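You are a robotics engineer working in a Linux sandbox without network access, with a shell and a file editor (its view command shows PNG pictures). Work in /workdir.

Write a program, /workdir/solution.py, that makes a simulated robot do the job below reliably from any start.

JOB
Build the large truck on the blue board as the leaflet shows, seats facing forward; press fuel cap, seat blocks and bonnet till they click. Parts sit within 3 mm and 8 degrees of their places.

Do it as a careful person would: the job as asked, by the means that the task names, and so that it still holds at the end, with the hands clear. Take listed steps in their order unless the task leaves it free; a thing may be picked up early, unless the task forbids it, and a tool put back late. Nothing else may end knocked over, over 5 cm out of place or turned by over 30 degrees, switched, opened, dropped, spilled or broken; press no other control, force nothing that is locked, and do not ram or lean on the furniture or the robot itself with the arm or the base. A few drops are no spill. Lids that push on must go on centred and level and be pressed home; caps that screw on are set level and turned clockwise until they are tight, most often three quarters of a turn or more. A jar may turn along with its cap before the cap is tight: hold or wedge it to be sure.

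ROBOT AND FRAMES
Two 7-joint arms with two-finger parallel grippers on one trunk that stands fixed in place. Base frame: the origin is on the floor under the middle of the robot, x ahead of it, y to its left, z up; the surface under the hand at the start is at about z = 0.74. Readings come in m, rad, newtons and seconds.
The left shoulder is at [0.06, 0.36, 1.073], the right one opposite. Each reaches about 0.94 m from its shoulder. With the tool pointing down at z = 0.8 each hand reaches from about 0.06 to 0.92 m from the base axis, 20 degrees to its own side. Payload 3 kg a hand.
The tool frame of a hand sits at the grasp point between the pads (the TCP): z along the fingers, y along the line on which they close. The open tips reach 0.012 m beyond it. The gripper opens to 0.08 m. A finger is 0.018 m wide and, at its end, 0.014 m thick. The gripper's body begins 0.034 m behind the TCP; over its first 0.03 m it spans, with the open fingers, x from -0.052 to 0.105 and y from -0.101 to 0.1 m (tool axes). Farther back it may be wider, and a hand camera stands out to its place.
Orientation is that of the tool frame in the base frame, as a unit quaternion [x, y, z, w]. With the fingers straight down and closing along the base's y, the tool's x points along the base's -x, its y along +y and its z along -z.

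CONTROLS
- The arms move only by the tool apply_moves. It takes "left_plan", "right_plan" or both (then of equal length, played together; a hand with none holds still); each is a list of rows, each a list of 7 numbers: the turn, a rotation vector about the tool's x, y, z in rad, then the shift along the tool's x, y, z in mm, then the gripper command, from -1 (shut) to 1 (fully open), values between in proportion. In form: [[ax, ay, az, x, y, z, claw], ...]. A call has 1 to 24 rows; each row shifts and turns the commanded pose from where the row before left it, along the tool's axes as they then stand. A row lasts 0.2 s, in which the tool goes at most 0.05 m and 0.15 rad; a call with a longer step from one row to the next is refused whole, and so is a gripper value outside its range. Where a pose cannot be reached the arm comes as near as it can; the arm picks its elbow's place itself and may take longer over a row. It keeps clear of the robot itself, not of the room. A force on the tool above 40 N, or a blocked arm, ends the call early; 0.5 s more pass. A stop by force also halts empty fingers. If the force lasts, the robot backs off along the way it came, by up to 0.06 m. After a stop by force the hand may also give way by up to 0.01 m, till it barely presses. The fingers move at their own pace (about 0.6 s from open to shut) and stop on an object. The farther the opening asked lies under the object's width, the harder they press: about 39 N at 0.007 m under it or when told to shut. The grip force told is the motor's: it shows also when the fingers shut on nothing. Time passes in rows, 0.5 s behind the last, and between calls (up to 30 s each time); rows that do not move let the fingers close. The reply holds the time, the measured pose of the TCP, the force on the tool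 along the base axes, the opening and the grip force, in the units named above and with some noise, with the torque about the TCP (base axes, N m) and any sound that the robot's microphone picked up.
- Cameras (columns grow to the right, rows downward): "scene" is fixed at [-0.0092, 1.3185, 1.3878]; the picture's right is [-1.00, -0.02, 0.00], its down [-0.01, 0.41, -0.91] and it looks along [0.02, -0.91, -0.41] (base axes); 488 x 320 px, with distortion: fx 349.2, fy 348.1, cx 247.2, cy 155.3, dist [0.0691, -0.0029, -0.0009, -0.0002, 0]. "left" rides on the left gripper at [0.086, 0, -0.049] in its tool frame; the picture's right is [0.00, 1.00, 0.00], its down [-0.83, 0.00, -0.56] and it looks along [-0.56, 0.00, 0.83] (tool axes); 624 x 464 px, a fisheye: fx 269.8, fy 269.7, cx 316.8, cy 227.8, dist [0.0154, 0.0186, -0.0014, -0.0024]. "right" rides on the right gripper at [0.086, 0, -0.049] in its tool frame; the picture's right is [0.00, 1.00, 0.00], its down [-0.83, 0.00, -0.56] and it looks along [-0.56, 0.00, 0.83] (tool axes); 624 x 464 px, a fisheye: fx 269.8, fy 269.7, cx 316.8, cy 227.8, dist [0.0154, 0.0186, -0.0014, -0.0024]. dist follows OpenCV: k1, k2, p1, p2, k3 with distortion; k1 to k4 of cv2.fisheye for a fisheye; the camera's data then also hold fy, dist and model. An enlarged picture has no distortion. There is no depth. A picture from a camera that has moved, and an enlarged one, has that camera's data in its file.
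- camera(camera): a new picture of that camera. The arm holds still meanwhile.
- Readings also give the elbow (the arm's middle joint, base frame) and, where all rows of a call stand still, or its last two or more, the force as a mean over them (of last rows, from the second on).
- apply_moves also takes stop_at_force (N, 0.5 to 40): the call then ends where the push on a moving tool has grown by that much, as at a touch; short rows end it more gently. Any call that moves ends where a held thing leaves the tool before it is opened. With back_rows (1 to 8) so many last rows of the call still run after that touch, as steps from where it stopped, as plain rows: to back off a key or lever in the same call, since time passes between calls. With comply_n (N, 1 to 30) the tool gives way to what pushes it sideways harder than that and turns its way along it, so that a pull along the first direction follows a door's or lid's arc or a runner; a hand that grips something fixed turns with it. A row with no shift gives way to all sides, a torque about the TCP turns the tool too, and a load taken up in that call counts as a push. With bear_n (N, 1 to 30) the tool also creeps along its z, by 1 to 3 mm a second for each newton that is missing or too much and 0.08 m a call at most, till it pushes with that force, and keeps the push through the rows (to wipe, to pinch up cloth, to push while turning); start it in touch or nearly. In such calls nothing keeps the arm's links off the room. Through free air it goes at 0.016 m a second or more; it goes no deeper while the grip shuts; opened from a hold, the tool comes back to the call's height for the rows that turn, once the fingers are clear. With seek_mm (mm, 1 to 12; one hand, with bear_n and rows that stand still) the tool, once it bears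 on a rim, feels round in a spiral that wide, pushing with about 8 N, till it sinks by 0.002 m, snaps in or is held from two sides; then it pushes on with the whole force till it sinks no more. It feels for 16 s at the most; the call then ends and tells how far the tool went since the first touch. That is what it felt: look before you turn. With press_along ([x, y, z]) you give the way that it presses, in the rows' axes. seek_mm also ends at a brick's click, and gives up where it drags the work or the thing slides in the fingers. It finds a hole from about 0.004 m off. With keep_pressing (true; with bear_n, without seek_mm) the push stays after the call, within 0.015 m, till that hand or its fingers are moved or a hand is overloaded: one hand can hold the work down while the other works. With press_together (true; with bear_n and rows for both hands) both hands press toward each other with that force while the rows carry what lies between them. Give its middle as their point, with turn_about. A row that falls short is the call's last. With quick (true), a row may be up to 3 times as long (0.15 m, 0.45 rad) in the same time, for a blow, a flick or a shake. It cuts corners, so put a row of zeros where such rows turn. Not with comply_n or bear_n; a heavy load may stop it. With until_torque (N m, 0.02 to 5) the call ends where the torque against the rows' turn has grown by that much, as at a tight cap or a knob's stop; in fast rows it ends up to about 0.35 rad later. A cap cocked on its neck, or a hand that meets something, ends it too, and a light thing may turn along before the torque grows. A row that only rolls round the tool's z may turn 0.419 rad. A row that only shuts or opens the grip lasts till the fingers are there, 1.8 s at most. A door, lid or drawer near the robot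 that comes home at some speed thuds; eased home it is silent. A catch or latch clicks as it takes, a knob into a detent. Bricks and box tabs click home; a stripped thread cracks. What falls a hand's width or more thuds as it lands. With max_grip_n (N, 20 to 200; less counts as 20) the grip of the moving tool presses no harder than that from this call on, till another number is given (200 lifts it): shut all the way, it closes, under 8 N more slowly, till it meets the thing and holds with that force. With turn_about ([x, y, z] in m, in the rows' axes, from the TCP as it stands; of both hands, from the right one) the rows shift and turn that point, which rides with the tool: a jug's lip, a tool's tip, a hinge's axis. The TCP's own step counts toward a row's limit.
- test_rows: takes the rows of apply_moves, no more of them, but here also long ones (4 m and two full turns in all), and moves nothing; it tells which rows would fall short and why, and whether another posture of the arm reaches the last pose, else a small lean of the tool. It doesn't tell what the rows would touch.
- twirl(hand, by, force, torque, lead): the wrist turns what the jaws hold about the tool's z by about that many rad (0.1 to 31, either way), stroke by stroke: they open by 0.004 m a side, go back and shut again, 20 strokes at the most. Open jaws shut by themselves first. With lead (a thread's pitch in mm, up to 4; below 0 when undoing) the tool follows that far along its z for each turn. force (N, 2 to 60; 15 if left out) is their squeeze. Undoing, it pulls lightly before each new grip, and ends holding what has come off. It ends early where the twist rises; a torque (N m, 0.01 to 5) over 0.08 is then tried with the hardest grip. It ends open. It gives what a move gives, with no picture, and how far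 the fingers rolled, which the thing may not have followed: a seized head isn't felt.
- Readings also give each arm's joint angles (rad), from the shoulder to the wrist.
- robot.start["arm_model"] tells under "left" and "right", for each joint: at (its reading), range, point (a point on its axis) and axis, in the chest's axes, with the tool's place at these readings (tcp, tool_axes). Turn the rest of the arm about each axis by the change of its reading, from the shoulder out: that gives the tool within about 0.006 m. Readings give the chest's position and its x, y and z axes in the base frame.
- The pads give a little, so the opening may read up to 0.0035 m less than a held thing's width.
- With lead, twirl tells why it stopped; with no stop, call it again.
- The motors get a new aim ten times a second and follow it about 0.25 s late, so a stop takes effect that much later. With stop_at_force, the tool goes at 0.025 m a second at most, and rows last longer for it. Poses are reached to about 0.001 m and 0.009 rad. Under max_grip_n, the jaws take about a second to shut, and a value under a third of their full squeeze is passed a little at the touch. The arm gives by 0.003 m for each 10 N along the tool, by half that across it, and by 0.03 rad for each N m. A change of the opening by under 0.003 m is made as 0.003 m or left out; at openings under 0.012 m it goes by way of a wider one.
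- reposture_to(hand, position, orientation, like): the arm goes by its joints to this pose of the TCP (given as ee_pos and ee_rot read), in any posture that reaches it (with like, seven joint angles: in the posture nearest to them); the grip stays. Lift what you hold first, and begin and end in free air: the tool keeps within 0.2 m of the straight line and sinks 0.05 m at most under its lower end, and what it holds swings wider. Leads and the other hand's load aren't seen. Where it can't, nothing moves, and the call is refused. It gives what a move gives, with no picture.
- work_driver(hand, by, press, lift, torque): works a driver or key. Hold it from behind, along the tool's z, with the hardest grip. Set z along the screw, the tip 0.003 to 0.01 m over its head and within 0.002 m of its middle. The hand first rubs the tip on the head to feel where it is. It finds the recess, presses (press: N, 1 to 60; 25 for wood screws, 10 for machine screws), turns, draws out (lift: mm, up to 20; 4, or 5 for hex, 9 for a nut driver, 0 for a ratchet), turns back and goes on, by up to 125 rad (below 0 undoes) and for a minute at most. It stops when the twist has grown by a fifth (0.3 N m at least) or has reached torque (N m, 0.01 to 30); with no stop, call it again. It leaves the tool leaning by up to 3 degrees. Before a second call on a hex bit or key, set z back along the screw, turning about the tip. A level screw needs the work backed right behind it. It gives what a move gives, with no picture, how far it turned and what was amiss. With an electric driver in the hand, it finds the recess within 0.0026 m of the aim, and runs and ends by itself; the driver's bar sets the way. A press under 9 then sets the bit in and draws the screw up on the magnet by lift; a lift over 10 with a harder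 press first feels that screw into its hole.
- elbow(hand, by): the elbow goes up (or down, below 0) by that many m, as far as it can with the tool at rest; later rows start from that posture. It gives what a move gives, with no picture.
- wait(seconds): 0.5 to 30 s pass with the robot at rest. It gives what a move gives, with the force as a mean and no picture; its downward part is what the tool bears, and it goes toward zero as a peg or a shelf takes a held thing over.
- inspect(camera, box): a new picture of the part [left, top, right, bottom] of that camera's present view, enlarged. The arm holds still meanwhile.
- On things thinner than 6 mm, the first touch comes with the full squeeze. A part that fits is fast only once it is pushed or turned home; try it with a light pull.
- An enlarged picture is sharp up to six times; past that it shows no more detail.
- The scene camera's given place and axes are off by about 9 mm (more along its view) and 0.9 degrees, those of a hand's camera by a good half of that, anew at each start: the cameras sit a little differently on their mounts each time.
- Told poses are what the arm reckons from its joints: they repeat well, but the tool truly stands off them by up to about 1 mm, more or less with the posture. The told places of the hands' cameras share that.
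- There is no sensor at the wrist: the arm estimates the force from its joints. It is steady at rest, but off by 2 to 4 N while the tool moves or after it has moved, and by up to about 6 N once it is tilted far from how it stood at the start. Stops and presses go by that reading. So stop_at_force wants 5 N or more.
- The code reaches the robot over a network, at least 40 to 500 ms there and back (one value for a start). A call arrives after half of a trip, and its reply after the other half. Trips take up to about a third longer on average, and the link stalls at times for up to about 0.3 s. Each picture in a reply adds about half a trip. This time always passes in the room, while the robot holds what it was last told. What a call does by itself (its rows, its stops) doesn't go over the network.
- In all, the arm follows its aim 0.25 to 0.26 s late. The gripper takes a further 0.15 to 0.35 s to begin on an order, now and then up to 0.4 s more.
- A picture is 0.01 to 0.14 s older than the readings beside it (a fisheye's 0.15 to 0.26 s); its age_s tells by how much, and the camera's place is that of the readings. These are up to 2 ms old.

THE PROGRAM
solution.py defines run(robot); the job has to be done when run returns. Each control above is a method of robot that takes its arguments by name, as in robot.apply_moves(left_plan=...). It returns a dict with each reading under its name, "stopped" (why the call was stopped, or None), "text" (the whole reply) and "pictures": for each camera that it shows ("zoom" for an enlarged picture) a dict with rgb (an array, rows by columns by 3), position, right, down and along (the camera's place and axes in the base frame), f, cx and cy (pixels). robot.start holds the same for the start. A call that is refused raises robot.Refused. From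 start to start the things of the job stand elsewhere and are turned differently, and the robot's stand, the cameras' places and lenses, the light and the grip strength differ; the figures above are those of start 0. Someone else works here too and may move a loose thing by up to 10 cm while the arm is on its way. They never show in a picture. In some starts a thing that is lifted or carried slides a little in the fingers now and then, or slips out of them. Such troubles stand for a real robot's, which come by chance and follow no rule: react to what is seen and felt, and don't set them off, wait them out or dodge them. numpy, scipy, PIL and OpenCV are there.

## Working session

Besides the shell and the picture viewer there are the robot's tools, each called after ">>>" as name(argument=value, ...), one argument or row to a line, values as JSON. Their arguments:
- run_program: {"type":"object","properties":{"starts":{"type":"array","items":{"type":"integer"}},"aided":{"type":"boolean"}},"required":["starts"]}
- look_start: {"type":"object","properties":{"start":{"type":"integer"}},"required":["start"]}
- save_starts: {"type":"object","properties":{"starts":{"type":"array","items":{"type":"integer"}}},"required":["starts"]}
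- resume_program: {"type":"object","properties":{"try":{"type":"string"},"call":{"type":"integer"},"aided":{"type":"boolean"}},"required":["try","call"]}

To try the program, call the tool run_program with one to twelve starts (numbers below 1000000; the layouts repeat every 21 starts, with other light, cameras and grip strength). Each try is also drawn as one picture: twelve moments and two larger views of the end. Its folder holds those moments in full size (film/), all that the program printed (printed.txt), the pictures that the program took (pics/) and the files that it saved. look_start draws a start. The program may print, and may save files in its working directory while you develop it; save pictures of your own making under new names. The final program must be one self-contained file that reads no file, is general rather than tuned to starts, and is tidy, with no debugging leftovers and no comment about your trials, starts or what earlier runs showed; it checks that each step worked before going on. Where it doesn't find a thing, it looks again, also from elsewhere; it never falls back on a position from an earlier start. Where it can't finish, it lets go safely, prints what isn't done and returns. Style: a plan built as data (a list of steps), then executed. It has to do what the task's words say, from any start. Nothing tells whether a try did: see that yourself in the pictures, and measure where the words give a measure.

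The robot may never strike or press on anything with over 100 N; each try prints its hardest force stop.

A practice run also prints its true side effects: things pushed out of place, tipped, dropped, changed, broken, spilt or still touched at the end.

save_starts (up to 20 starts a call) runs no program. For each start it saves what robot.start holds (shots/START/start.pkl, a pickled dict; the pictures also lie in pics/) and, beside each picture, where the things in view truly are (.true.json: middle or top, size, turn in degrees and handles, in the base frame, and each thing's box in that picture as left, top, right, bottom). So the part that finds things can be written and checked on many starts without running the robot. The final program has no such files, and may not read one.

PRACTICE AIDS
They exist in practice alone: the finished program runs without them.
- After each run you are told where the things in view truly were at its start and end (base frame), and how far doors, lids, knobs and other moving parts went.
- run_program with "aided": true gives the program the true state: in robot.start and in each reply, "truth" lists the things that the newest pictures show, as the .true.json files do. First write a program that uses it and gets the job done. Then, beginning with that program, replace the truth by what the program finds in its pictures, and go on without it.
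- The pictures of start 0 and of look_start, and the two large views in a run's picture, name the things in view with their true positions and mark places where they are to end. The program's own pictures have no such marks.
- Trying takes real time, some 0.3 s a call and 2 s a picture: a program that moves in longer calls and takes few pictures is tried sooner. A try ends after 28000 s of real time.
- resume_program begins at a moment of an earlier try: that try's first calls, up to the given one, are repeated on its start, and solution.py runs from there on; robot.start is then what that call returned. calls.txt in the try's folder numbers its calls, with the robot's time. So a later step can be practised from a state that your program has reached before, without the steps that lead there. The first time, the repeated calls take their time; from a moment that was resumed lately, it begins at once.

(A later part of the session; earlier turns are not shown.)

>>> run_program(
  starts=[14,15,16,12],
)

```text
start 14: the program ran to its end; ended at 2054 s after 862 calls; force stops 0; side effects: none; picture: runs/032_start14/film.png
truly, at the start (base frame, m): black dashboard middle [0.555, 0.247, 0.772], turned -90.0 degrees; green truck seat middle [0.5, 0.063, 0.766], turned -107.0 degrees; green truck seat middle [0.63, 0.249, 0.768], turned 16.0 degrees; green truck seat middle [0.449, 0.292, 0.758], turned -180.0 degrees; green truck seat middle [0.645, 0.198, 0.76], turned 5.0 degrees; grey engine block middle [0.674, -0.384, 0.754], turned 58.0 degrees; truck windscreen middle [0.555, 0.396, 0.774], turned -90.0 degrees; cab back panel middle [0.555, 0.309, 0.774], turned -90.0 degrees; cab door panel middle [0.75, 0.37, 0.781], turned -90.0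 degrees; cab door panel middle [0.75, 0.26, 0.781], turned -90.0 degrees; cab door panel middle [0.685, 0.37, 0.781], turned -90.0 degrees; cab door panel middle [0.685, 0.26, 0.781], turned -90.0 degrees; cab roof middle [0.552, -0.323, 0.756], turned -90.0 degrees; large spare tyre middle [0.811, -0.392, 0.753], turned -177.0 degrees; red fuel cap middle [0.505, -0.013, 0.752], turned 117.0 degrees; slotted seat block middle [0.734, -0.397, 0.754], turned 169.0 degrees
truly, at the end (base frame, m): black dashboard middle [0.665, -0.029, 0.804], turned -90.0 degrees; green truck seat middle [0.693, 0.053, 0.813], turned -91.0 degrees; green truck seat middle [0.637, 0.005, 0.813], turned -91.0 degrees; green truck seat middle [0.693, 0.005, 0.813], turned -90.0 degrees; green truck seat middle [0.637, 0.053, 0.813], turned -90.0 degrees; grey engine block middle [0.665, -0.091, 0.8], turned 90.0 degrees; truck windscreen middle [0.665, -0.046, 0.822], turned -90.0 degrees; cab back panel middle [0.665, 0.076, 0.822], turned -90.0 degrees; cab door panel middle [0.608, -0.013, 0.813], turned -90.0 degrees; cab door panel middle [0.608, 0.043, 0.813], turned -90.0 degrees; cab door panel middle [0.723, 0.042, 0.813], turned -90.0 degrees; cab door panel middle [0.723, -0.013, 0.813], turned -90.0 degrees; cab roof middle [0.664, 0.015, 0.856], turned 90.0 degrees; large spare tyre middle [0.665, 0.122, 0.809], turned 115.0 degrees; red fuel cap middle [0.614, 0.103, 0.818], turned -44.0 degrees; slotted seat block middle [0.693, 0.053, 0.786], turned 90.0 degrees
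fuel cap: the left hand was stopped: stopped in row 12 (left hand): the held thing left the tool; the commanded pose is now the measured one
seat: the seat was not where it had been
seat: the seat was not where it had been
seat: the seat was not where it had been
door: the door slipped out of the fingers
spare tyre: the right hand was stopped: stopped in row 5 (right hand): the held thing left the tool; the commanded pose is now the measured one
20 built, t 2054 real 2305 cpu 551

start 15: the program ran to its end; ended at 1762 s after 786 calls; force stops 0; side effects: none; picture: runs/032_start15/film.png
truly, at the start (base frame, m): black dashboard middle [0.528, 0.584, 0.752], turned -59.0 degrees; green truck seat middle [0.429, 0.52, 0.76], turned 144.0 degrees; green truck seat middle [0.381, 0.307, 0.76], turned -175.0 degrees; green truck seat middle [0.24, 0.188, 0.755], turned 158.0 degrees; green truck seat middle [0.272, 0.127, 0.76], turned 134.0 degrees; grey engine block middle [0.576, 0.091, 0.754], turned -20.0 degrees; truck windscreen middle [0.355, 0.496, 0.774], turned -90.0 degrees; cab back panel middle [0.355, 0.409, 0.774], turned -90.0 degrees; cab door panel middle [0.55, 0.47, 0.781], turned -90.0 degrees; cab door panel middle [0.55, 0.36, 0.781], turned -90.0 degrees; cab door panel middle [0.485, 0.47, 0.781], turned -90.0 degrees; cab door panel middle [0.485, 0.36, 0.781], turned -90.0 degrees; cab roof middle [0.32, -0.238, 0.756], turned 172.0 degrees; large spare tyre middle [0.589, -0.152, 0.755], turned 59.0 degrees; red fuel cap middle [0.551, -0.264, 0.752], turned 126.0 degrees; slotted seat block middle [0.485, -0.319, 0.753], turned 123.0 degrees
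truly, at the end (base frame, m): black dashboard middle [0.465, 0.071, 0.804], turned -90.0 degrees; green truck seat middle [0.493, 0.153, 0.813], turned -90.0 degrees; green truck seat middle [0.437, 0.153, 0.813], turned -90.0 degrees; green truck seat middle [0.437, 0.105, 0.813], turned -90.0 degrees; green truck seat middle [0.493, 0.105, 0.813], turned -90.0 degrees; grey engine block middle [0.465, 0.009, 0.8], turned 90.0 degrees; truck windscreen middle [0.465, 0.054, 0.822], turned -90.0 degrees; cab back panel middle [0.465, 0.177, 0.822], turned -90.0 degrees; cab door panel middle [0.522, 0.087, 0.813], turned -90.0 degrees; cab door panel middle [0.407, 0.087, 0.813], turned -90.0 degrees; cab door panel middle [0.522, 0.143, 0.813], turned -90.0 degrees; cab door panel middle [0.407, 0.143, 0.813], turned -90.0 degrees; cab roof middle [0.465, 0.116, 0.856], turned 90.0 degrees; large spare tyre middle [0.465, 0.222, 0.809], turned 55.0 degrees; red fuel cap middle [0.414, 0.203, 0.818], turned -9.0 degrees; slotted seat block middle [0.493, 0.105, 0.786], turned -90.0 degrees
fuel cap: the fuel cap was not where it had been
dashboard: the dashboard was not where it had been
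20 built, t 1762 real 1981 cpu 398

start 16: the program ran to its end; ended at 2122 s after 971 calls; force stops 0; side effects: none; picture: runs/032_start16/film.png
truly, at the start (base frame, m): black dashboard middle [0.517, 0.467, 0.769], turned -118.0 degrees; green truck seat middle [0.491, -0.092, 0.76], turned 94.0 degrees; green truck seat middle [0.55, 0.072, 0.772], turned 12.0 degrees; green truck seat middle [0.615, 0.24, 0.766], turned -4.0 degrees; green truck seat middle [0.707, -0.24, 0.76], turned -180.0 degrees; grey engine block middle [0.775, -0.341, 0.754], turned -42.0 degrees; truck windscreen middle [0.555, 0.396, 0.774], turned -90.0 degrees; cab back panel middle [0.555, 0.309, 0.774], turned -90.0 degrees; cab door panel middle [0.75, 0.37, 0.781], turned -90.0 degrees; cab door panel middle [0.75, 0.26, 0.781], turned -90.0 degrees; cab door panel middle [0.685, 0.37, 0.781], turned -90.0 degrees; cab door panel middle [0.685, 0.26, 0.781], turned -90.0 degrees; cab roof middle [0.552, -0.323, 0.756], turned -90.0 degrees; large spare tyre middle [0.675, -0.343, 0.755], turned -90.0 degrees; red fuel cap middle [0.495, -0.01, 0.752], turned -123.0 degrees; slotted seat block middle [0.732, -0.276, 0.754], turned 125.0 degrees
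truly, at the end (base frame, m): black dashboard middle [0.667, -0.026, 0.804], turned -90.0 degrees; green truck seat middle [0.641, 0.057, 0.813], turned -91.0 degrees; green truck seat middle [0.697, 0.056, 0.813], turned -90.0 degrees; green truck seat middle [0.64, 0.009, 0.813], turned -91.0 degrees; green truck seat middle [0.696, 0.008, 0.813], turned -91.0 degrees; grey engine block middle [0.667, -0.088, 0.8], turned 90.0 degrees; truck windscreen middle [0.667, -0.043, 0.822], turned -91.0 degrees; cab back panel middle [0.669, 0.08, 0.822], turned -91.0 degrees; cab door panel middle [0.726, 0.045, 0.813], turned -91.0 degrees; cab door panel middle [0.611, 0.047, 0.813], turned -91.0 degrees; cab door panel middle [0.61, -0.009, 0.813], turned -91.0 degrees; cab door panel middle [0.725, -0.01, 0.813], turned -91.0 degrees; cab roof middle [0.669, 0.019, 0.856], turned -90.0 degrees; large spare tyre middle [0.669, 0.126, 0.809], turned -48.0 degrees; red fuel cap middle [0.618, 0.107, 0.818], turned -155.0 degrees; slotted seat block middle [0.64, 0.009, 0.786], turned 89.0 degrees
seat: the seat was not where it had been
door: the door was not where it had been
door: the door did not go in
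door: the door did not go in
20 built, t 2122 real 2986 cpu 557

start 12: the program ran to its end; ended at 1802 s after 739 calls; force stops 0; side effects: none; picture: runs/032_start12/film.png
truly, at the start (base frame, m): black dashboard middle [0.34, 0.365, 0.767], turned -78.0 degrees; green truck seat middle [0.452, 0.178, 0.76], turned -159.0 degrees; green truck seat middle [0.474, 0.14, 0.76], turned -62.0 degrees; green truck seat middle [0.439, 0.08, 0.76], turned -20.0 degrees; green truck seat middle [0.289, -0.234, 0.755], turned -179.0 degrees; grey engine block middle [0.537, -0.507, 0.754], turned -176.0 degrees; truck windscreen middle [0.405, 0.296, 0.774], turned -90.0 degrees; cab back panel middle [0.405, 0.209, 0.774], turned -90.0 degrees; cab door panel middle [0.6, 0.27, 0.781], turned -90.0 degrees; cab door panel middle [0.6, 0.16, 0.781], turned -90.0 degrees; cab door panel middle [0.535, 0.27, 0.781], turned -90.0 degrees; cab door panel middle [0.535, 0.16, 0.781], turned -90.0 degrees; cab roof middle [0.397, -0.466, 0.756], turned -118.0 degrees; large spare tyre middle [0.598, -0.365, 0.755], turned 160.0 degrees; red fuel cap middle [0.301, 0.008, 0.747], turned -135.0 degrees; slotted seat block middle [0.415, -0.181, 0.754], turned 93.0 degrees
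truly, at the end (base frame, m): black dashboard middle [0.516, -0.129, 0.804], turned -89.0 degrees; green truck seat middle [0.487, -0.048, 0.813], turned -89.0 degrees; green truck seat middle [0.543, -0.047, 0.813], turned -90.0 degrees; green truck seat middle [0.543, -0.095, 0.813], turned -89.0 degrees; green truck seat middle [0.487, -0.096, 0.813], turned -90.0 degrees; grey engine block middle [0.516, -0.191, 0.8], turned -89.0 degrees; truck windscreen middle [0.516, -0.147, 0.822], turned -90.0 degrees; cab back panel middle [0.515, -0.024, 0.822], turned -90.0 degrees; cab door panel middle [0.572, -0.057, 0.813], turned -90.0 degrees; cab door panel middle [0.458, -0.058, 0.813], turned -90.0 degrees; cab door panel middle [0.573, -0.113, 0.813], turned -90.0 degrees; cab door panel middle [0.458, -0.114, 0.813], turned -90.0 degrees; cab roof middle [0.515, -0.085, 0.856], turned -90.0 degrees; large spare tyre middle [0.515, 0.022, 0.809], turned -21.0 degrees; red fuel cap middle [0.464, 0.002, 0.818], turned -86.0 degrees; slotted seat block middle [0.543, -0.095, 0.786], turned -89.0 degrees
spare tyre: the spare tyre was not where it had been
20 built, t 1802 real 1958 cpu 372
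```

```bash
cd /workdir; f(){ grep -a "STEP\|Trouble the\|identify\|refit\|joint\|move \|OTHER\|aside\|put down\|from under\|HIDDEN\|push" runs/$1/log.txt | sed -n "/$2/,/$3/p" | sed -E 's/ +/ /g; s/\[ /[/g; s/ [0-9]+s\]/]/; s/([0-9]\.[0-9])[0-9]+([] ])/\1\2/g; s/array//g' | cut -c1-${W:-130}; }; declare -f f > dev/f.sh; grep -a "identify seat " runs/032_start14/log.txt | head -5 | cut -c1-120; f 032_start14 "STEP 6 " "STEP 10" | grep -v "joint"
```

```text
[51 106s] identify seat False 0.41 [-261.86 -206.55   14.7   -90.42  -80.52  122.  ]
[51 106s] identify seat False 0.41 [-237.68  -22.24   11.9   106.47  -50.05    0.03]
[51 106s] identify seat False 0.43 [ -32.63 -170.18   12.98  -16.84  -62.77   -0.55]
[51 106s] identify seat False 0.41 [-184.64   -1.97   15.25   51.77  -89.87   43.19]
[51 106s] identify seat block False 0.61 [ 411.96   68.76    0.12 -101.22   -1.77    0.68]
[247] === STEP 6 seat
[249] refit seat 0.5 [-0.3 -0.3 0.5 -16. 0.2 1.5]
[251] refit seat 0.5 [0.2 0.1 -0.4 20.9 -5.1 1.7]
[251] move 5.6 [('right', 9, ([19., -4., 4., -90., 0., 90.])), ('left', 32, ([-11., 0., 31., -180., 15., -180.]))]
[257] refit seat 0.5 [0.5 0.1 -0.5 2.5 1.0 3.9]
[290] === STEP 7 seat
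[292] refit seat 0.4 [0.0 0.2 -0.3 0.8 1.6 -4.1]
[294] refit seat 0.4 [-0.1 -0.2 -0.0 -0.3 -0.2 4.4]
[294] move 8.7 [('left', 9, ([17., -0., 4., 90., 0., -90.])), ('right', 32, ([-12., 0., 30., 0., -30., 180.]))]
[297] refit seat 0.4 [0.0 0.0 -0.0 2.1 3.5 -2.7]
[329] === STEP 8 seat
[332] refit seat 0.5 [-0.6 -0.0 -0.6 6.3 2.4 -3.9]
[335] refit seat 0.4 [0.0 0.2 0.4 -1.0 -0.7 2.7 ]
[335] move 5.2 [('right', 9, ([17., -0., 4., -90., 0., 90.])), ('left', 32, ([-12., 0., 31., -180., 0., -180.]))]
[339] refit seat 0.5 [0.6 0.0 -0.6 1.4 2.8 4.1]
[371] === STEP 9 seat
[373] refit seat 0.1 [-1.2 0.7 1.1 65.0 -21.1 -70.4]
[373] Trouble the seat was not where it had been 
[381] identify seat True 0.4 [-233.8 -23.9 14.4 102.5 -72.5 -0.2]
[390] refit seat 0.4 [0.1 0.0 -0.2 6.1 1.0 -6.4]
[392] refit seat 0.4 [-0.2 -0.0 -0.3 -9.8 19.7 2.2]
[392] aside seat left 32.0 13.9 [13. 0. 2. -23. 58. 144.]
[398] refit seat 0.4 [-0.5 -0.1 -0.1 2.9 -5.0 1.1]
[401] put down seat [107.2 -181.3 13.7 -138.4 -72.7 0.2]
[413] refit seat 0.1 [1.9 1.0 -1.5 68.5 14.4 -85.6]
[413] Trouble the seat was not where it had been 
[421] identify seat True 0.4 [111.7 -177.3 14.8 -130.3 -89.9 -6.2 ]
[427] refit seat 0.5 [-0.1 -0.3 -0.0 0.6 -0.8 3.9]
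[429] refit seat 0.5 [0.0 0.0 0.1 -0.3 -6.6 -3.2]
[429] aside seat right 32.0 0.0 [6. 0. 4. 0. -75. -0.]
[437] refit seat 0.5 [-0.0 0.4 -0.6 -3.4 -4.2 -2.0]
[440] put down seat [297.3 14.1 15.0 67.7 -89.7 -54.1]
[451] refit seat 0.1 [0.3 0.7 -5.3 39.8 22.2 1.2]
[451] Trouble the seat was not where it had been 
[459] identify seat True 0.3 [296.6 13.5 14.7 139.6 -89.9 -125.8]
[467] refit seat 0.5 [0.0 0.2 -0.0 2.8 -1.3 1.4]
[469] refit seat 0.5 [-0.0 -0.2 -0.7 4.0 5.5 -5.4 ]
[469] move 3.2 [('right', 32, ([7., 0., 2., 180., 90., 0.])), ('left', 7, ([-12., 0., 31., -90., -0., -180.]))]
[474] refit seat 0.4 [-0.2 0.8 -0.6 1.0 -2.8 -2.4]
[505] === STEP 10 engine
```

```bash
cd /workdir; grep -a "STEP\|Trouble the\|identify\|refit\|move \|OTHER\|aside\|put down\|height\|closed\|load\|review\|CHECK" runs/032_start16/log.txt | sed -n "/STEP 14/,/STEP 18/p" | sed -E 's/ +/ /g; s/\[ /[/g; s/ [0-9]+s\]/]/; s/([0-9]\.[0-9])[0-9]+([] ])/\1\2/g; s/array//g' | grep -v "load\|review\|CHECK" | uniq | cut -c1-130
```

```text
[519] === STEP 14 door
[521] refit door 0.6 [-1.6 3.7 -6.5 31.7 18.0 1.0]
[521] move 0.4 [('left', 4, ([0., -0., 59., -180., 0., -180.]))]
[526] refit door 0.5 [1.1 3.4 0.4 -16.6 -1.6 -0.9]
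[528] closed 4.1 4.0 [0.1 -0. -0.0 0. -0.1 -0. ] 21.5
[546] height [0.6 -0.4 29.0 2.5 -1.1 -3.2] [1.4 1. 1.1]
[547] height [0.4 -0.1 28.7 2.5 -1.1 -3.2] [-1.1 0.8 1.9]
[558] height [0.6 -0.8 -0.2 1.1 -1.0 0.9] [-2.9 1.8 9.4]
[564] === STEP 15 door
[566] refit door 0.0 False
[566] Trouble the door was not where it had been 
[574] identify door True 0.4 [-359.2 20.1 -0.0 0.4 0.1 0.8]
[581] refit door 0.7 [-0.1 1.5 0.1 0.9 14. -3.4]
[581] move 0.8 [('left', 4, ([-4., 0., 64., -180., 0., -180.]))]
[586] refit door 0.6 [0.3 1.6 1.4 2.3 -4.2 0.9]
[588] closed 4.1 4.0 [0.0 -0. 0.3 -0. 1.3 -0. ] 20.9
[605] height [0.3 0.3 -0.0 3.9 -3.7 -3.7] [-1.4 0.2 3. ]
[611] === STEP 16 door
[613] refit door 0.6 [-0.1 -0.1 0.9 5.7 -21.6 7.4]
[613] move 0.4 [('left', 4, ([0., -0., 59., -180., 0., -180.]))]
[618] refit door 0.5 [0.3 3.4 0.7 -0.2 -4.9 -0.1]
[620] closed 4.1 4.0 [0.1 0. -0.2 0. -2.5 -0. ] 20.5
[643] height [0.1 -0.2 72.1 0.6 -1.8 -4.0] [-0.5 -1.5 0.5]
[644] height [0.2 -0.4 71.9 4.9 -3.2 -4.0] [-0.4 -0.2 2.9]
[663] height [0.9 0.4 71.2 -0.6 0.1 -3.3] [-1.5 0. 4.6]
[664] height [1.2 -0.3 70.7 -0.6 0.1 -3.3] [-1.5 -0.7 2.3]
[666] height [0.5 1.2 70.1 0.7 1.6 22.1 ] [-0.4 -1. 5.1]
[686] height [-0.2 -0.8 70.4 1.0 -4.8 5.2] [-0.6 0.5 1.5]
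[687] height [-0.1 -0.6 70.5 -1.8 0.7 6.4] [-1.5 2.5 4.1]
[690] height [-0.5 -0.4 69.6 -3.2 0.0 27.6] [0.1 -1.8 3.2]
[711] height [0.0 -0.0 70.7 1.3 -0.3 5.3] [-0.5 -0.6 2.1]
[712] height [0.3 -0.1 70.3 4.2 -3.1 6.9] [-1.9 0.8 3.1]
[714] height [-0.8 0.4 69.3 5.5 -4.1 14.0] [-1.9 -1.4 4.6]
[715] Trouble the door did not go in 
[738] height [0.1 -0.7 70.3 -4.0 4.8 -1.2] [-0.8 -0.8 2.1]
[739] height [0.3 -0.8 69.8 0.1 3.3 -1.1] [0.1 -1.6 3.5]
[758] height [0.4 1.2 73.4 3.6 -1.3 -0.9] [-1.4 1.2 1.8]
[759] height [-0.2 -0.1 72. 7.8 -2.7 -0.7] [-1.4 -0.1 0.9]
[761] height [-0.2 -0.5 27.9 -4.9 3.0 8.4] [-1. 0.2 4.8]
[773] height [0.3 0.3 -0.0 -2.3 -4.2 -5.7] [-2. -1.1 1.2]
[779] === STEP 17 door
[781] refit door 0.6 [-0.3 -4.0 0.6 -8.5 15.4 -5.6]
[781] move 0.4 [('left', 4, ([0., 0., 64., -180., 0., -180.]))]
[786] refit door 0.6 [0.2 4.5 0.7 1.3 -10.9 -0.4]
[788] closed 4.1 4.0 [-0.0 0. 0.1 0. 2.0 -0. ] 21.0
[804] height [0.2 -0.8 29.5 0.8 -1.3 -1.4] [-1. 1. 1.3]
[805] height [0.1 -0.9 29.1 5.0 -2.7 0. ] [-0.4 -0.8 2.2]
[815] height [0.4 0.6 29.2 4.0 0.6 -0.4 ] [-0.2 0.4 1.8]
[816] height [0.6 0.0 28.9 6.8 -2.2 -0.4] [-0.1 -0.4 2.5]
[820] height [-1.1 -0.1 27.2 -5.9 1.5 47.6] [-0.1 -1.2 2.8]
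[831] height [0.5 -0.6 27.0 3.8 -0.7 -2.6] [-1.4 -0.7 3.2]
[832] height [0.2 -0.6 26.5 6.6 2.0 -2.6] [-2.4 -0.9 2.9]
[834] height [-0.3 -1.0 25.4 1.0 -0.7 -5.4] [1. -3.2 4.9]
[853] height [-0.2 0.1 27.1 0.9 0.4 -2.2] [-1.8 -0.1 2.7]
[854] height [0.1 -1.2 26.3 0.8 -2.4 -2.2] [-1.6 -2.2 3.1]
[857] height [0.0 -1.2 25.1 2.3 -1.0 0.5] [0.5 -2. 5. ]
[858] Trouble the door did not go in 
[872] height [0.4 -0.0 25.8 0.4 5.6 6.6] [-1.3 0.2 1. ]
[873] height [0.6 -0.1 25.7 3.2 5.6 8.0] [-1.4 -0.7 1.9]
[897] height [0.3 -0.2 0.4 -5.8 1.3 1.3 ] [-1.6 0.3 2.6]
[908] === STEP 18 roof
```

```bash
cd /workdir; ls; ls runs | tail -12; wc -l src/*.py
```

```text
dev
pics
runs
shots
solution.py
src
start0
027_start7
028_start10
028_start11
028_start12
028_start13
029_start12
030_start12
031_start12
032_start12
032_start14
032_start15
032_start16
   269 src/a_geometry.py
   119 src/b_models.py
   274 src/c_vision.py
   271 src/d_arms.py
   319 src/e_scene.py
   101 src/f_setup.py
   269 src/g_search.py
   330 src/h_grasps.py
   409 src/i_skills.py
   177 src/j_plan.py
  2538 total
```

```bash
cd /workdir; cat src/i_skills.py
```

```text
# ---------------------------------------------------------------- taking a part

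def stand_of(scene, part):
    """The upright pose of a part that is in its stand, else None."""
    stands = [scene.site @ pose for pose in STAND_POSES.get(part.kind, ())]
    return next((stand for stand in stands if apart(part.kind, stand, part.pose) < 9 * MM), None)


def refit(scene, part, views):
    """Brings a lying part's pose up to date; it counts as lost if the newest view should show it and does not.

    A part in its stand is taken to be upright: the fingers right it, and only then does it slide out.
    """
    if len(visible_edges(views[-1], part.shape, part.pose, scene.obstacles(part))) < 0.1 * len(part.shape.points):
        log("HIDDEN", part.kind)  #dev
        return
    stand = stand_of(scene, part)
    result = best_fit(scene, views[-1:], part, [part.pose] if stand is None else stand @ LEANS)
    log("refit", part.kind, result.score, result.pose is not None and difference(result.pose, part.pose) * 1e3)  #dev
    if result.score < FAIR_FIT:
        part.lose(part.centre)
        raise Trouble(f"the {part.kind} was not where it had been")
    if len(views) > 1 and stand is None:
        result = fit(views, part.shape, part.pose, scene.obstacles(part), 2.5 * MM, slack=(4 * MM, 0.2))
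        log("  joint", result.score, difference(result.pose, part.pose) * 1e3, rep(inverse(scene.site) @ result.pose))  #dev
    part.pose = result.pose
    stand = stand_of(scene, part)
    part.pose = result.pose if stand is None else stand


def tell_way_up(scene, part, views):
    """Tries a part on its other sides, which may look much alike, and keeps the pose that explains most."""
    shape, starts = part.shape, [part.pose]
    for turn in QUARTER_TURNS:
        pose = part.pose @ frame(shape.centre - turn @ shape.centre, turn)
        bottom, new_bottom = (moved(each, shape.corners)[:, 2].min() for each in (part.pose, pose))
        pose = shifted(pose, (bottom - new_bottom) * UP)
        if all(apart(part.kind, pose, other) > 3 * MM for other in starts):
            starts.append(pose)
    fits = [fit(views, shape, pose, scene.obstacles(part), 3 * MM, (3 * MM, 0.15)) for pose in starts]
    explained = np.array([(result.score - FAIR_FIT) * result.count for result in fits])
    if explained.max() > 1.1 * max(0, explained[0]) + 5:
        log("OTHER WAY UP", part.kind, explained, rep(inverse(scene.site) @ fits[explained.argmax()].pose))  #dev
        part.pose = fits[explained.argmax()].pose


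def measure(scene, part):
    """Looks at a lying part, from two sides unless it is in its stand, and returns the views."""
    views = [close_look(scene, part)]
    refit(scene, part, views)
    if stand_of(scene, part) is None:
        views.append(close_look(scene, part, unit(views[0].eye - part.centre)))
        tell_way_up(scene, part, views)
        refit(scene, part, views)
    return views


def close_on(grip, part, pose):
    """Goes in from the stand-off and shuts the fingers on a part at a pose."""
    arm, goal = grip.arm, pose @ grip.grasp
    arm.feel(goal, force=10, step=5 * MM, via=backed(goal, STANDOFF - 4 * MM))
    if arm.is_at(goal, 2.5 * MM):
        arm.shut_on(grip.width)
        slip = difference(inverse(goal) @ arm.pose, np.eye(4)) * [1, 0, 1, 0, 1, 0]
        log("closed", arm.opening * 1e3, grip.width * 1e3, slip * 1e3, arm.reading("grip_force"))  #dev
        if arm.grips(grip.width) and arm.opening < grip.width + grip.extra + 2.5 * MM:
            arm.load, arm.width, part.pose = part, grip.width, None
            arm.hold = inverse(grip.grasp @ nudge(slip, np.zeros(3)))
            return
        arm.open_to(grip.gape)
    arm.misses.append(goal)
    arm.glide(backed(arm.pose, STANDOFF))
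    raise Trouble(f"the {arm.hand} hand did not get hold of the {part.kind}")


def let_go(arm, gap=RELEASE_GAP):
    """Opens the fingers a little and draws them back."""
    arm.open_to(max(NARROWEST, max(arm.width, arm.opening) + gap))
    arm.load = arm.hold = None
    arm.feel(backed(arm.pose, 15 * MM), force=15, step=5 * MM)
    arm.glide(backed(arm.pose, STANDOFF - 15 * MM))


def draw_up(arm, height):
    """Lifts a held part by feel. If it sticks it is set back and let go, so that nothing is lifted with it."""
    part, start = arm.load, arm.pose
    stopped = height > MM and arm.feel(shifted(start, height * UP), force=min(18, 9 + 2 * part.failures), step=3 * MM)
    if not arm.grips(arm.width):
        raise Trouble(f"the {part.kind} slipped out of the fingers")
    if stopped:
        arm.feel(start, step=2 * MM)
        part.pose = arm.load_pose
        let_go(arm)
        raise Trouble(f"the {part.kind} stuck")


def pick_up(scene, grip, part, views):
    arm = grip.arm
    arm.open_to(grip.gape)
    scene.travel(arm, backed(part.pose @ grip.grasp, STANDOFF))
    refit(scene, part, [*views, scene.look(arm, part.centre, field_for(part))])
    part.taken_from = part.pose
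    close_on(grip, part, part.pose)
    shift = way_from_under(scene, arm)
    if shift is not None:
        log("from under", shift * 1e3)  #dev
        arm.feel(shifted(arm.pose, shift + 1.5 * MM * UP), step=3 * MM)
    draw_up(arm, scene.way_up(arm))


def put_down(scene, arm):
    """Lays what a hand holds on a free spot of the board."""
    part, place = arm.load, free_place(scene, arm)
    if place is None:
        raise Trouble(f"there is no free spot for the {part.kind}")
    log("put down", part.kind, rep(inverse(scene.site) @ place))  #dev
    scene.travel(arm, shifted(place, 12 * MM * UP) @ inverse(arm.hold))
    arm.feel(shifted(place, -6 * MM * UP) @ inverse(arm.hold), step=2.5 * MM)
    part.pose = arm.load_pose
    let_go(arm, 2 * APPROACH_GAP)
    scene.rise_clear(arm)


def push(scene, part, arm, first, last):
    """Slides a part along with the shut fingertips, and finds it again."""
    log("push", part.kind, arm.hand, rep(inverse(scene.site) @ first), difference(last, first)[:3] * 1e3)  #dev
    arm.open_to(0)
    scene.travel(arm, first)
    arm.feel(last, step=4 * MM)
    part.pose = shifted(part.pose, arm.pose[:3, 3] - first[:3, 3])
    arm.glide(shifted(arm.pose, 6 * MM * unit(first[:3, 3] - last[:3, 3])), settle=0)
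    scene.rise_clear(arm)
    point, part.pose = part.centre, None
    search_near(scene, point)


def make_room(scene, part, views):
    """Lifts a part that is hard to get at into the open; else moves a neighbour away, or pushes the part out."""
    grip = any_grip(scene, part)
    if grip is not None:
        log("aside", part.kind, grip.arm.hand, grip.width * 1e3, grip.extra * 1e3, rep(grip.grasp).round())  #dev
        pick_up(scene, grip, part, views)
        put_down(scene, grip.arm)
        return
    neighbours = [other for other in scene.lying() if other is not part and not other.built
                  and norm(other.centre - part.centre) < other.shape.radius + 0.12
                  and stand_of(scene, other) is None and any_grip(scene, other)]
    neighbours.sort(key=lambda other: norm(other.centre - part.centre))
    in_the_way = [other for other in neighbours if any_grip(scene, part, other)]
    way_out = None if in_the_way else best_push(scene, part)
    if way_out is not None:
        push(scene, part, *way_out)
    elif neighbours:
        neighbour = (in_the_way + neighbours)[0]
        make_room(scene, neighbour, measure(scene, neighbour))
    else:
        raise Trouble(f"there is no way to grasp the {part.kind}")


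# ---------------------------------------------------------------- a part in the hand

HOLD_SPREAD = np.array([1.0 * MM, 0.5 * MM, 1.0 * MM, 0.012, 0.03, 0.012])
SLIDES = np.array([at(x, 0, z, pitch=pitch) for pitch in (0, -9, 9, -20, 20)
                   for x, z in ((0, 0), (0, 4), (0, 8), (0, -4), (4, 0), (-4, 0), (5, 5), (-5, 5))])


def fit_load(scene, arm, views):
    """Learns from views how the part sits in the fingers, searching wider if it seems to have slid."""
    part, axes = arm.load, np.kron(np.eye(2), arm.pose[:3, :3])
    obstacles, slack = scene.obstacles(part), axes / HOLD_SPREAD ** 2 @ axes.T
    result = fit(views, part.shape, arm.load_pose, obstacles, 3 * MM, slack)
    log("load", part.kind, result.score, result.count, difference(inverse(arm.pose) @ result.pose, arm.hold) * 1e3)  #dev
    if result.score < 0.3 or apart(part.kind, result.pose, arm.load_pose) > 2.5 * MM:
        starts = arm.pose @ SLIDES @ arm.hold
        slid = max((fit(views, part.shape, start, obstacles, 4 * MM, slack / 9) for start in starts),
                   key=lambda other: other.score)
        log("  slid?", slid.score, slid.count, difference(inverse(arm.pose) @ slid.pose, arm.hold) * 1e3)  #dev
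        result = slid if slid.score > 1.1 * result.score else result
    if result.score > 0.7 * FAIR_FIT:
        arm.hold = inverse(arm.pose) @ result.pose


def post_observer(scene, arm, unlike=None):
    """Puts the free hand's camera where it sees the held part from the side; tells whether that worked."""
    shape, pose, relief = arm.load.shape, arm.load_pose, scene.relief()
    points, centre = moved(pose, shape.points[::max(1, len(shape.points) // 60)]), moved(pose, shape.centre)

    def rate(eyes):
        shows, sight = relief.shows(points, eyes), unit(eyes - centre)
        for body, place in arm.bodies():
            near, far = moved(inverse(place), points), moved(inverse(place), eyes)
            shows &= ~np.array([body.hides(near, eye, 0.0) for eye in far])
        same = 0 if unlike is None else 6 * np.maximum(0, sight @ unlike - 0.6) / 0.4
        return 8 * (1 - shows.mean(1)) + 5 * (1 - np.abs(sight @ arm.pose[:3, 1])) + same

    try:
        scene.take_vantage([arm.other], centre, 0.27, rate)
    except Trouble:
        return False
    return True


def views_of(scene, arm, part, pose, observed):
    """Views of a part from a hand and from the observing hand, both true to the truck."""
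    centre = moved(pose, part.shape.centre)
    views = [scene.look(arm.other, centre, field_for(part) + 0.02)] if observed else []
    truck, own = scene.truck, scene.look(arm, centre, field_for(part))
    for view in views:
        view.pose = scene.truck @ inverse(truck) @ view.pose
        view.blockers = arm.other.blockers()
    return [*views, own]


def pass_over(scene, move):
    """Hands the part from the first grip to the second."""
    (giver, taker), part = move.grips, move.part
    taker.arm.open_to(taker.gape)
    scene.travel(giver.arm, move.meeting @ inverse(giver.arm.hold))
    scene.travel(taker.arm, backed(giver.arm.load_pose @ taker.grasp, RUN_UP), gaps=[10 * MM])
    taker.arm.glide(backed(giver.arm.load_pose @ taker.grasp, STANDOFF + 0.01))
    views = views_of(scene, taker.arm, part, giver.arm.load_pose, observed=True)
    fit_load(scene, giver.arm, views)
    result = fit(views[-1:], part.shape, giver.arm.load_pose, [], 2 * MM, slack=(MM, 0.004))
    log("pass", result.score, result.count, difference(result.pose, giver.arm.load_pose) * 1e3)  #dev
    held = Grip(giver.arm, inverse(giver.arm.hold), giver.width)
    has_slid = apart(part.kind, giver.arm.hold, inverse(giver.grasp)) > 2.5 * MM
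    if has_slid and not share_part(held, taker.grasp[None], np.array([taker.width])):
        taker.arm.glide(backed(taker.arm.pose, 0.06))
        raise Trouble(f"the {part.kind} slid in the fingers")
    close_on(taker, part, result.pose)
    let_go(giver.arm)
    giver.arm.glide(backed(giver.arm.pose, 0.06))


# ---------------------------------------------------------------- fitting a part

MISFITS = np.array([at(), at(z=3), at(z=6), *(at(z=3, pitch=tilt * side) for tilt in (9, 20, 32) for side in SIDES),
                    *(at(z=3, roll=9 * side) for side in SIDES)])


def clear_height(scene, arm, target, margin):
    """How high over its target a held part and the fingers are clear of everything, by a margin in millimetres."""
    heights, skin = np.arange(0, 0.1, MM), moved(arm.hold, arm.load.shape.skin)
    tools = shifted(target @ inverse(arm.hold), heights[:, None] * UP)
    points = moved(tools, np.vstack([scene.hand_points(arm), skin]))
    return heights[np.argmax(scene.relief().room(points) >= margin)]


class Insertion:
    """Brings a held part into its place, which is given in the truck's frame."""

    def __init__(self, scene, arm, place, clicks):
        self.scene, self.arm, self.part, self.place, self.clicks = scene, arm, arm.load, place, clicks
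        self.first_hold, self.observed = arm.hold, False
        self.clear, mouth = (clear_height(scene, arm, self.target, margin) for margin in (4, 1))
        self.entry = mouth + 3 * MM if mouth < self.clear - 15 * MM else self.clear

    @property
    def target(self):
        return self.scene.truck @ self.place

    @property
    def height(self):
        return self.arm.load_pose[2, 3] - self.target[2, 3]

    def tool(self, height):
        return shifted(self.target, height * UP) @ inverse(self.arm.hold)

    def sight(self):
        arm = self.arm
        fit_load(self.scene, arm, views_of(self.scene, arm, self.part, arm.load_pose, self.observed))
        log("line up", difference(arm.load_pose, self.target) * 1e3)  #dev
        if apart(self.part.kind, arm.hold, self.first_hold) > 4 * MM:
            if np.isinf(stance_costs(self.scene.relief(), self.tool(MM)[None], np.array([arm.width + RELEASE_GAP]))):
                raise Trouble(f"the {self.part.kind} slid in the fingers")

    def line_up(self, height):
        """Looks and corrects while coming down, so that the joints do not reverse before the part enters."""
        for _ in range(3):
            self.arm.feel(self.tool(height), via=self.tool(height + 6 * MM))
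            self.sight()
            if self.arm.is_at(self.tool(height), 1.6 * MM):
                return
            self.arm.glide(self.tool(max(self.height, height + 10 * MM)), settle=0)

    def is_in(self):
        log("height", difference(self.arm.load_pose, self.target) * 1e3, self.arm.reading("force"))  #dev
        return self.height < 3.5 * MM or self.arm.has_clicked() if self.clicks else self.height < 2.5 * MM

    def lower(self, may_seek):
        """Comes down until the part touches; tells whether it has gone in."""
        arm = self.arm
        arm.feel(self.tool(-5 * MM), force=6, step=1.5 * MM, via=self.tool(self.entry - 1.5 * MM))
        if not self.is_in():
            arm.feel(shifted(arm.pose, -(self.height + 5 * MM) * UP), force=11, step=MM)
        if may_seek and not self.is_in():
            arm.seek(9)
            arm.ease_off()
        return self.is_in()

    def run(self):
        """Puts the part in, and presses it if it has to click; tells whether it has clicked."""
        scene, arm = self.scene, self.arm
        scene.travel(arm, self.tool(self.clear + 10 * MM))
        arm.sounds.clear()
        for attempt in range(4):
            if attempt != 1:
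                unlike = unit(arm.other.pose[:3, 3] - arm.pose[:3, 3]) if attempt else None
                self.observed = post_observer(scene, arm, unlike)
            self.sight()
            for height in sorted({self.clear, self.entry}, reverse=True):
                self.line_up(height)
            if self.lower(may_seek=attempt > 0):
                return self.clicks and press(arm)
            draw_up(arm, self.clear + 10 * MM - self.height)
        raise Trouble(f"the {self.part.kind} did not go in")


def press(arm):
    """Presses down slowly, harder each time, until something clicks or slides; tells whether it clicked."""
    start = arm.pose[2, 3]
    for force in (18, 27):
        if not arm.has_clicked() and arm.pose[2, 3] > start - 5 * MM:
            arm.feel(shifted(arm.pose, -(7 * MM + 1.4 * GIVE * force) * UP), force, step=0.8 * MM)
            arm.ease_off()
    return arm.has_clicked()


def press_on_top(scene, part):
    """Presses a part home with the shut fingertips; tells whether it clicked."""
    top = moved(part.pose, np.r_[0, 0, part.shape.high[2]]) + TIP * UP
    rotations = np.array([pointing(yaw, pitch) for yaw in range(0, 360, 30) for pitch in (0, -15, 15)])
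    poses, relief = frame(top, rotations), scene.relief(part)
    stance = stance_costs(relief, poses, np.zeros(len(poses)))
    costs = np.array([stance + reach_costs(scene, relief, arm, poses) for arm in scene.arms])
    if np.isinf(costs.min()):
        return False
    arm, pose = scene.arms[costs.argmin() // len(poses)], poses[costs.argmin() % len(poses)]
    arm.open_to(0)
    scene.travel(arm, shifted(pose, 10 * MM * UP))
    arm.sounds.clear()
    arm.feel(shifted(pose, -8 * MM * UP), step=2 * MM)
    clicked = press(arm)
    scene.rise_clear(arm)
    return clicked


def place_like(scene, step, pose):
    """Of the equally good ways to fill a step's place, the one that is turned most like a pose."""
    return step.places[norm(difference(scene.truck @ step.places, pose)[:, 3:]).argmin()]


def is_in_place(scene, step, pose):
    """Whether a pose is that of a step's place, or just short of its click."""
    targets, centre = scene.truck @ step.places, SHAPES[step.kind].centre
    offset, turn = moved(pose, centre) - moved(targets[0], centre), norm(difference(targets, pose)[:, 3:]).min()
    if step.kind in ("fuel cap", "spare tyre"):
        turn = np.arccos(min(1.0, np.abs(targets[:, :3, 2] @ pose[:3, 2]).max()))
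    return norm(offset * [1, 1, 0.55 if step.clicks else 1]) < 2.5 * MM and turn < np.radians(6)


def confirm(scene, part, step, views=None):
    """Makes sure by sight that a part sits in its place. In doubt it looks again from two good sides.

    A wooden part has to fit better than the others, since the truck's own colour and edges mimic it.
    """
    least = FAIR_FIT * (1.2 if part.shape.colour == "wood" else 0.75)
    for views in [views] * bool(views) + [None]:
        if views is None:
            views = [close_look(scene, part)]
            views.append(close_look(scene, part, unit(views[0].eye - part.centre)))
        target = scene.truck @ place_like(scene, step, part.pose)
        right = best_fit(scene, views, part, [target], 1.5 * MM, (MM, 0.02))
        other = best_fit(scene, views, part, [part.pose, *(target @ MISFITS)], 3 * MM)
        result = other if other.score > 1.15 * right.score else right
        log("CHECK", part.kind, right.score, other.score, result.count, result.pose is not None and difference(result.pose, target) * 1e3)  #dev
        if result.score > least and is_in_place(scene, step, result.pose):
            part.pose = result.pose
            return
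    if result.score < least:
        part.lose(part.centre)
        raise Trouble(f"the {part.kind} did not stay in its place")
    part.pose = result.pose
    raise Trouble(f"the {part.kind} sits badly")


def count_as_built(scene, part, step):
    part.pose, part.built = scene.truck @ place_like(scene, step, part.pose), True


def deliver(scene, move, step):
    """Fits a part that has been picked up, lets go of it and makes sure that it has clicked or sits right."""
    part, arm = move.part, move.grips[-1].arm
    if move.meeting is not None:
        pass_over(scene, move)
    insertion = Insertion(scene, arm, place_like(scene, step, move.target), step.clicks)
    clicked = insertion.run()
    part.pose = insertion.target if clicked else arm.load_pose
    part.built = clicked
    let_go(arm)
    views = None if clicked else views_of(scene, arm, part, part.pose, insertion.observed)
    scene.rise_clear(arm)
    if not clicked:
        confirm(scene, part, step, views)
        if step.clicks and not press_on_top(scene, part):
            raise Trouble(f"the {part.kind} did not click")
    count_as_built(scene, part, step)
```

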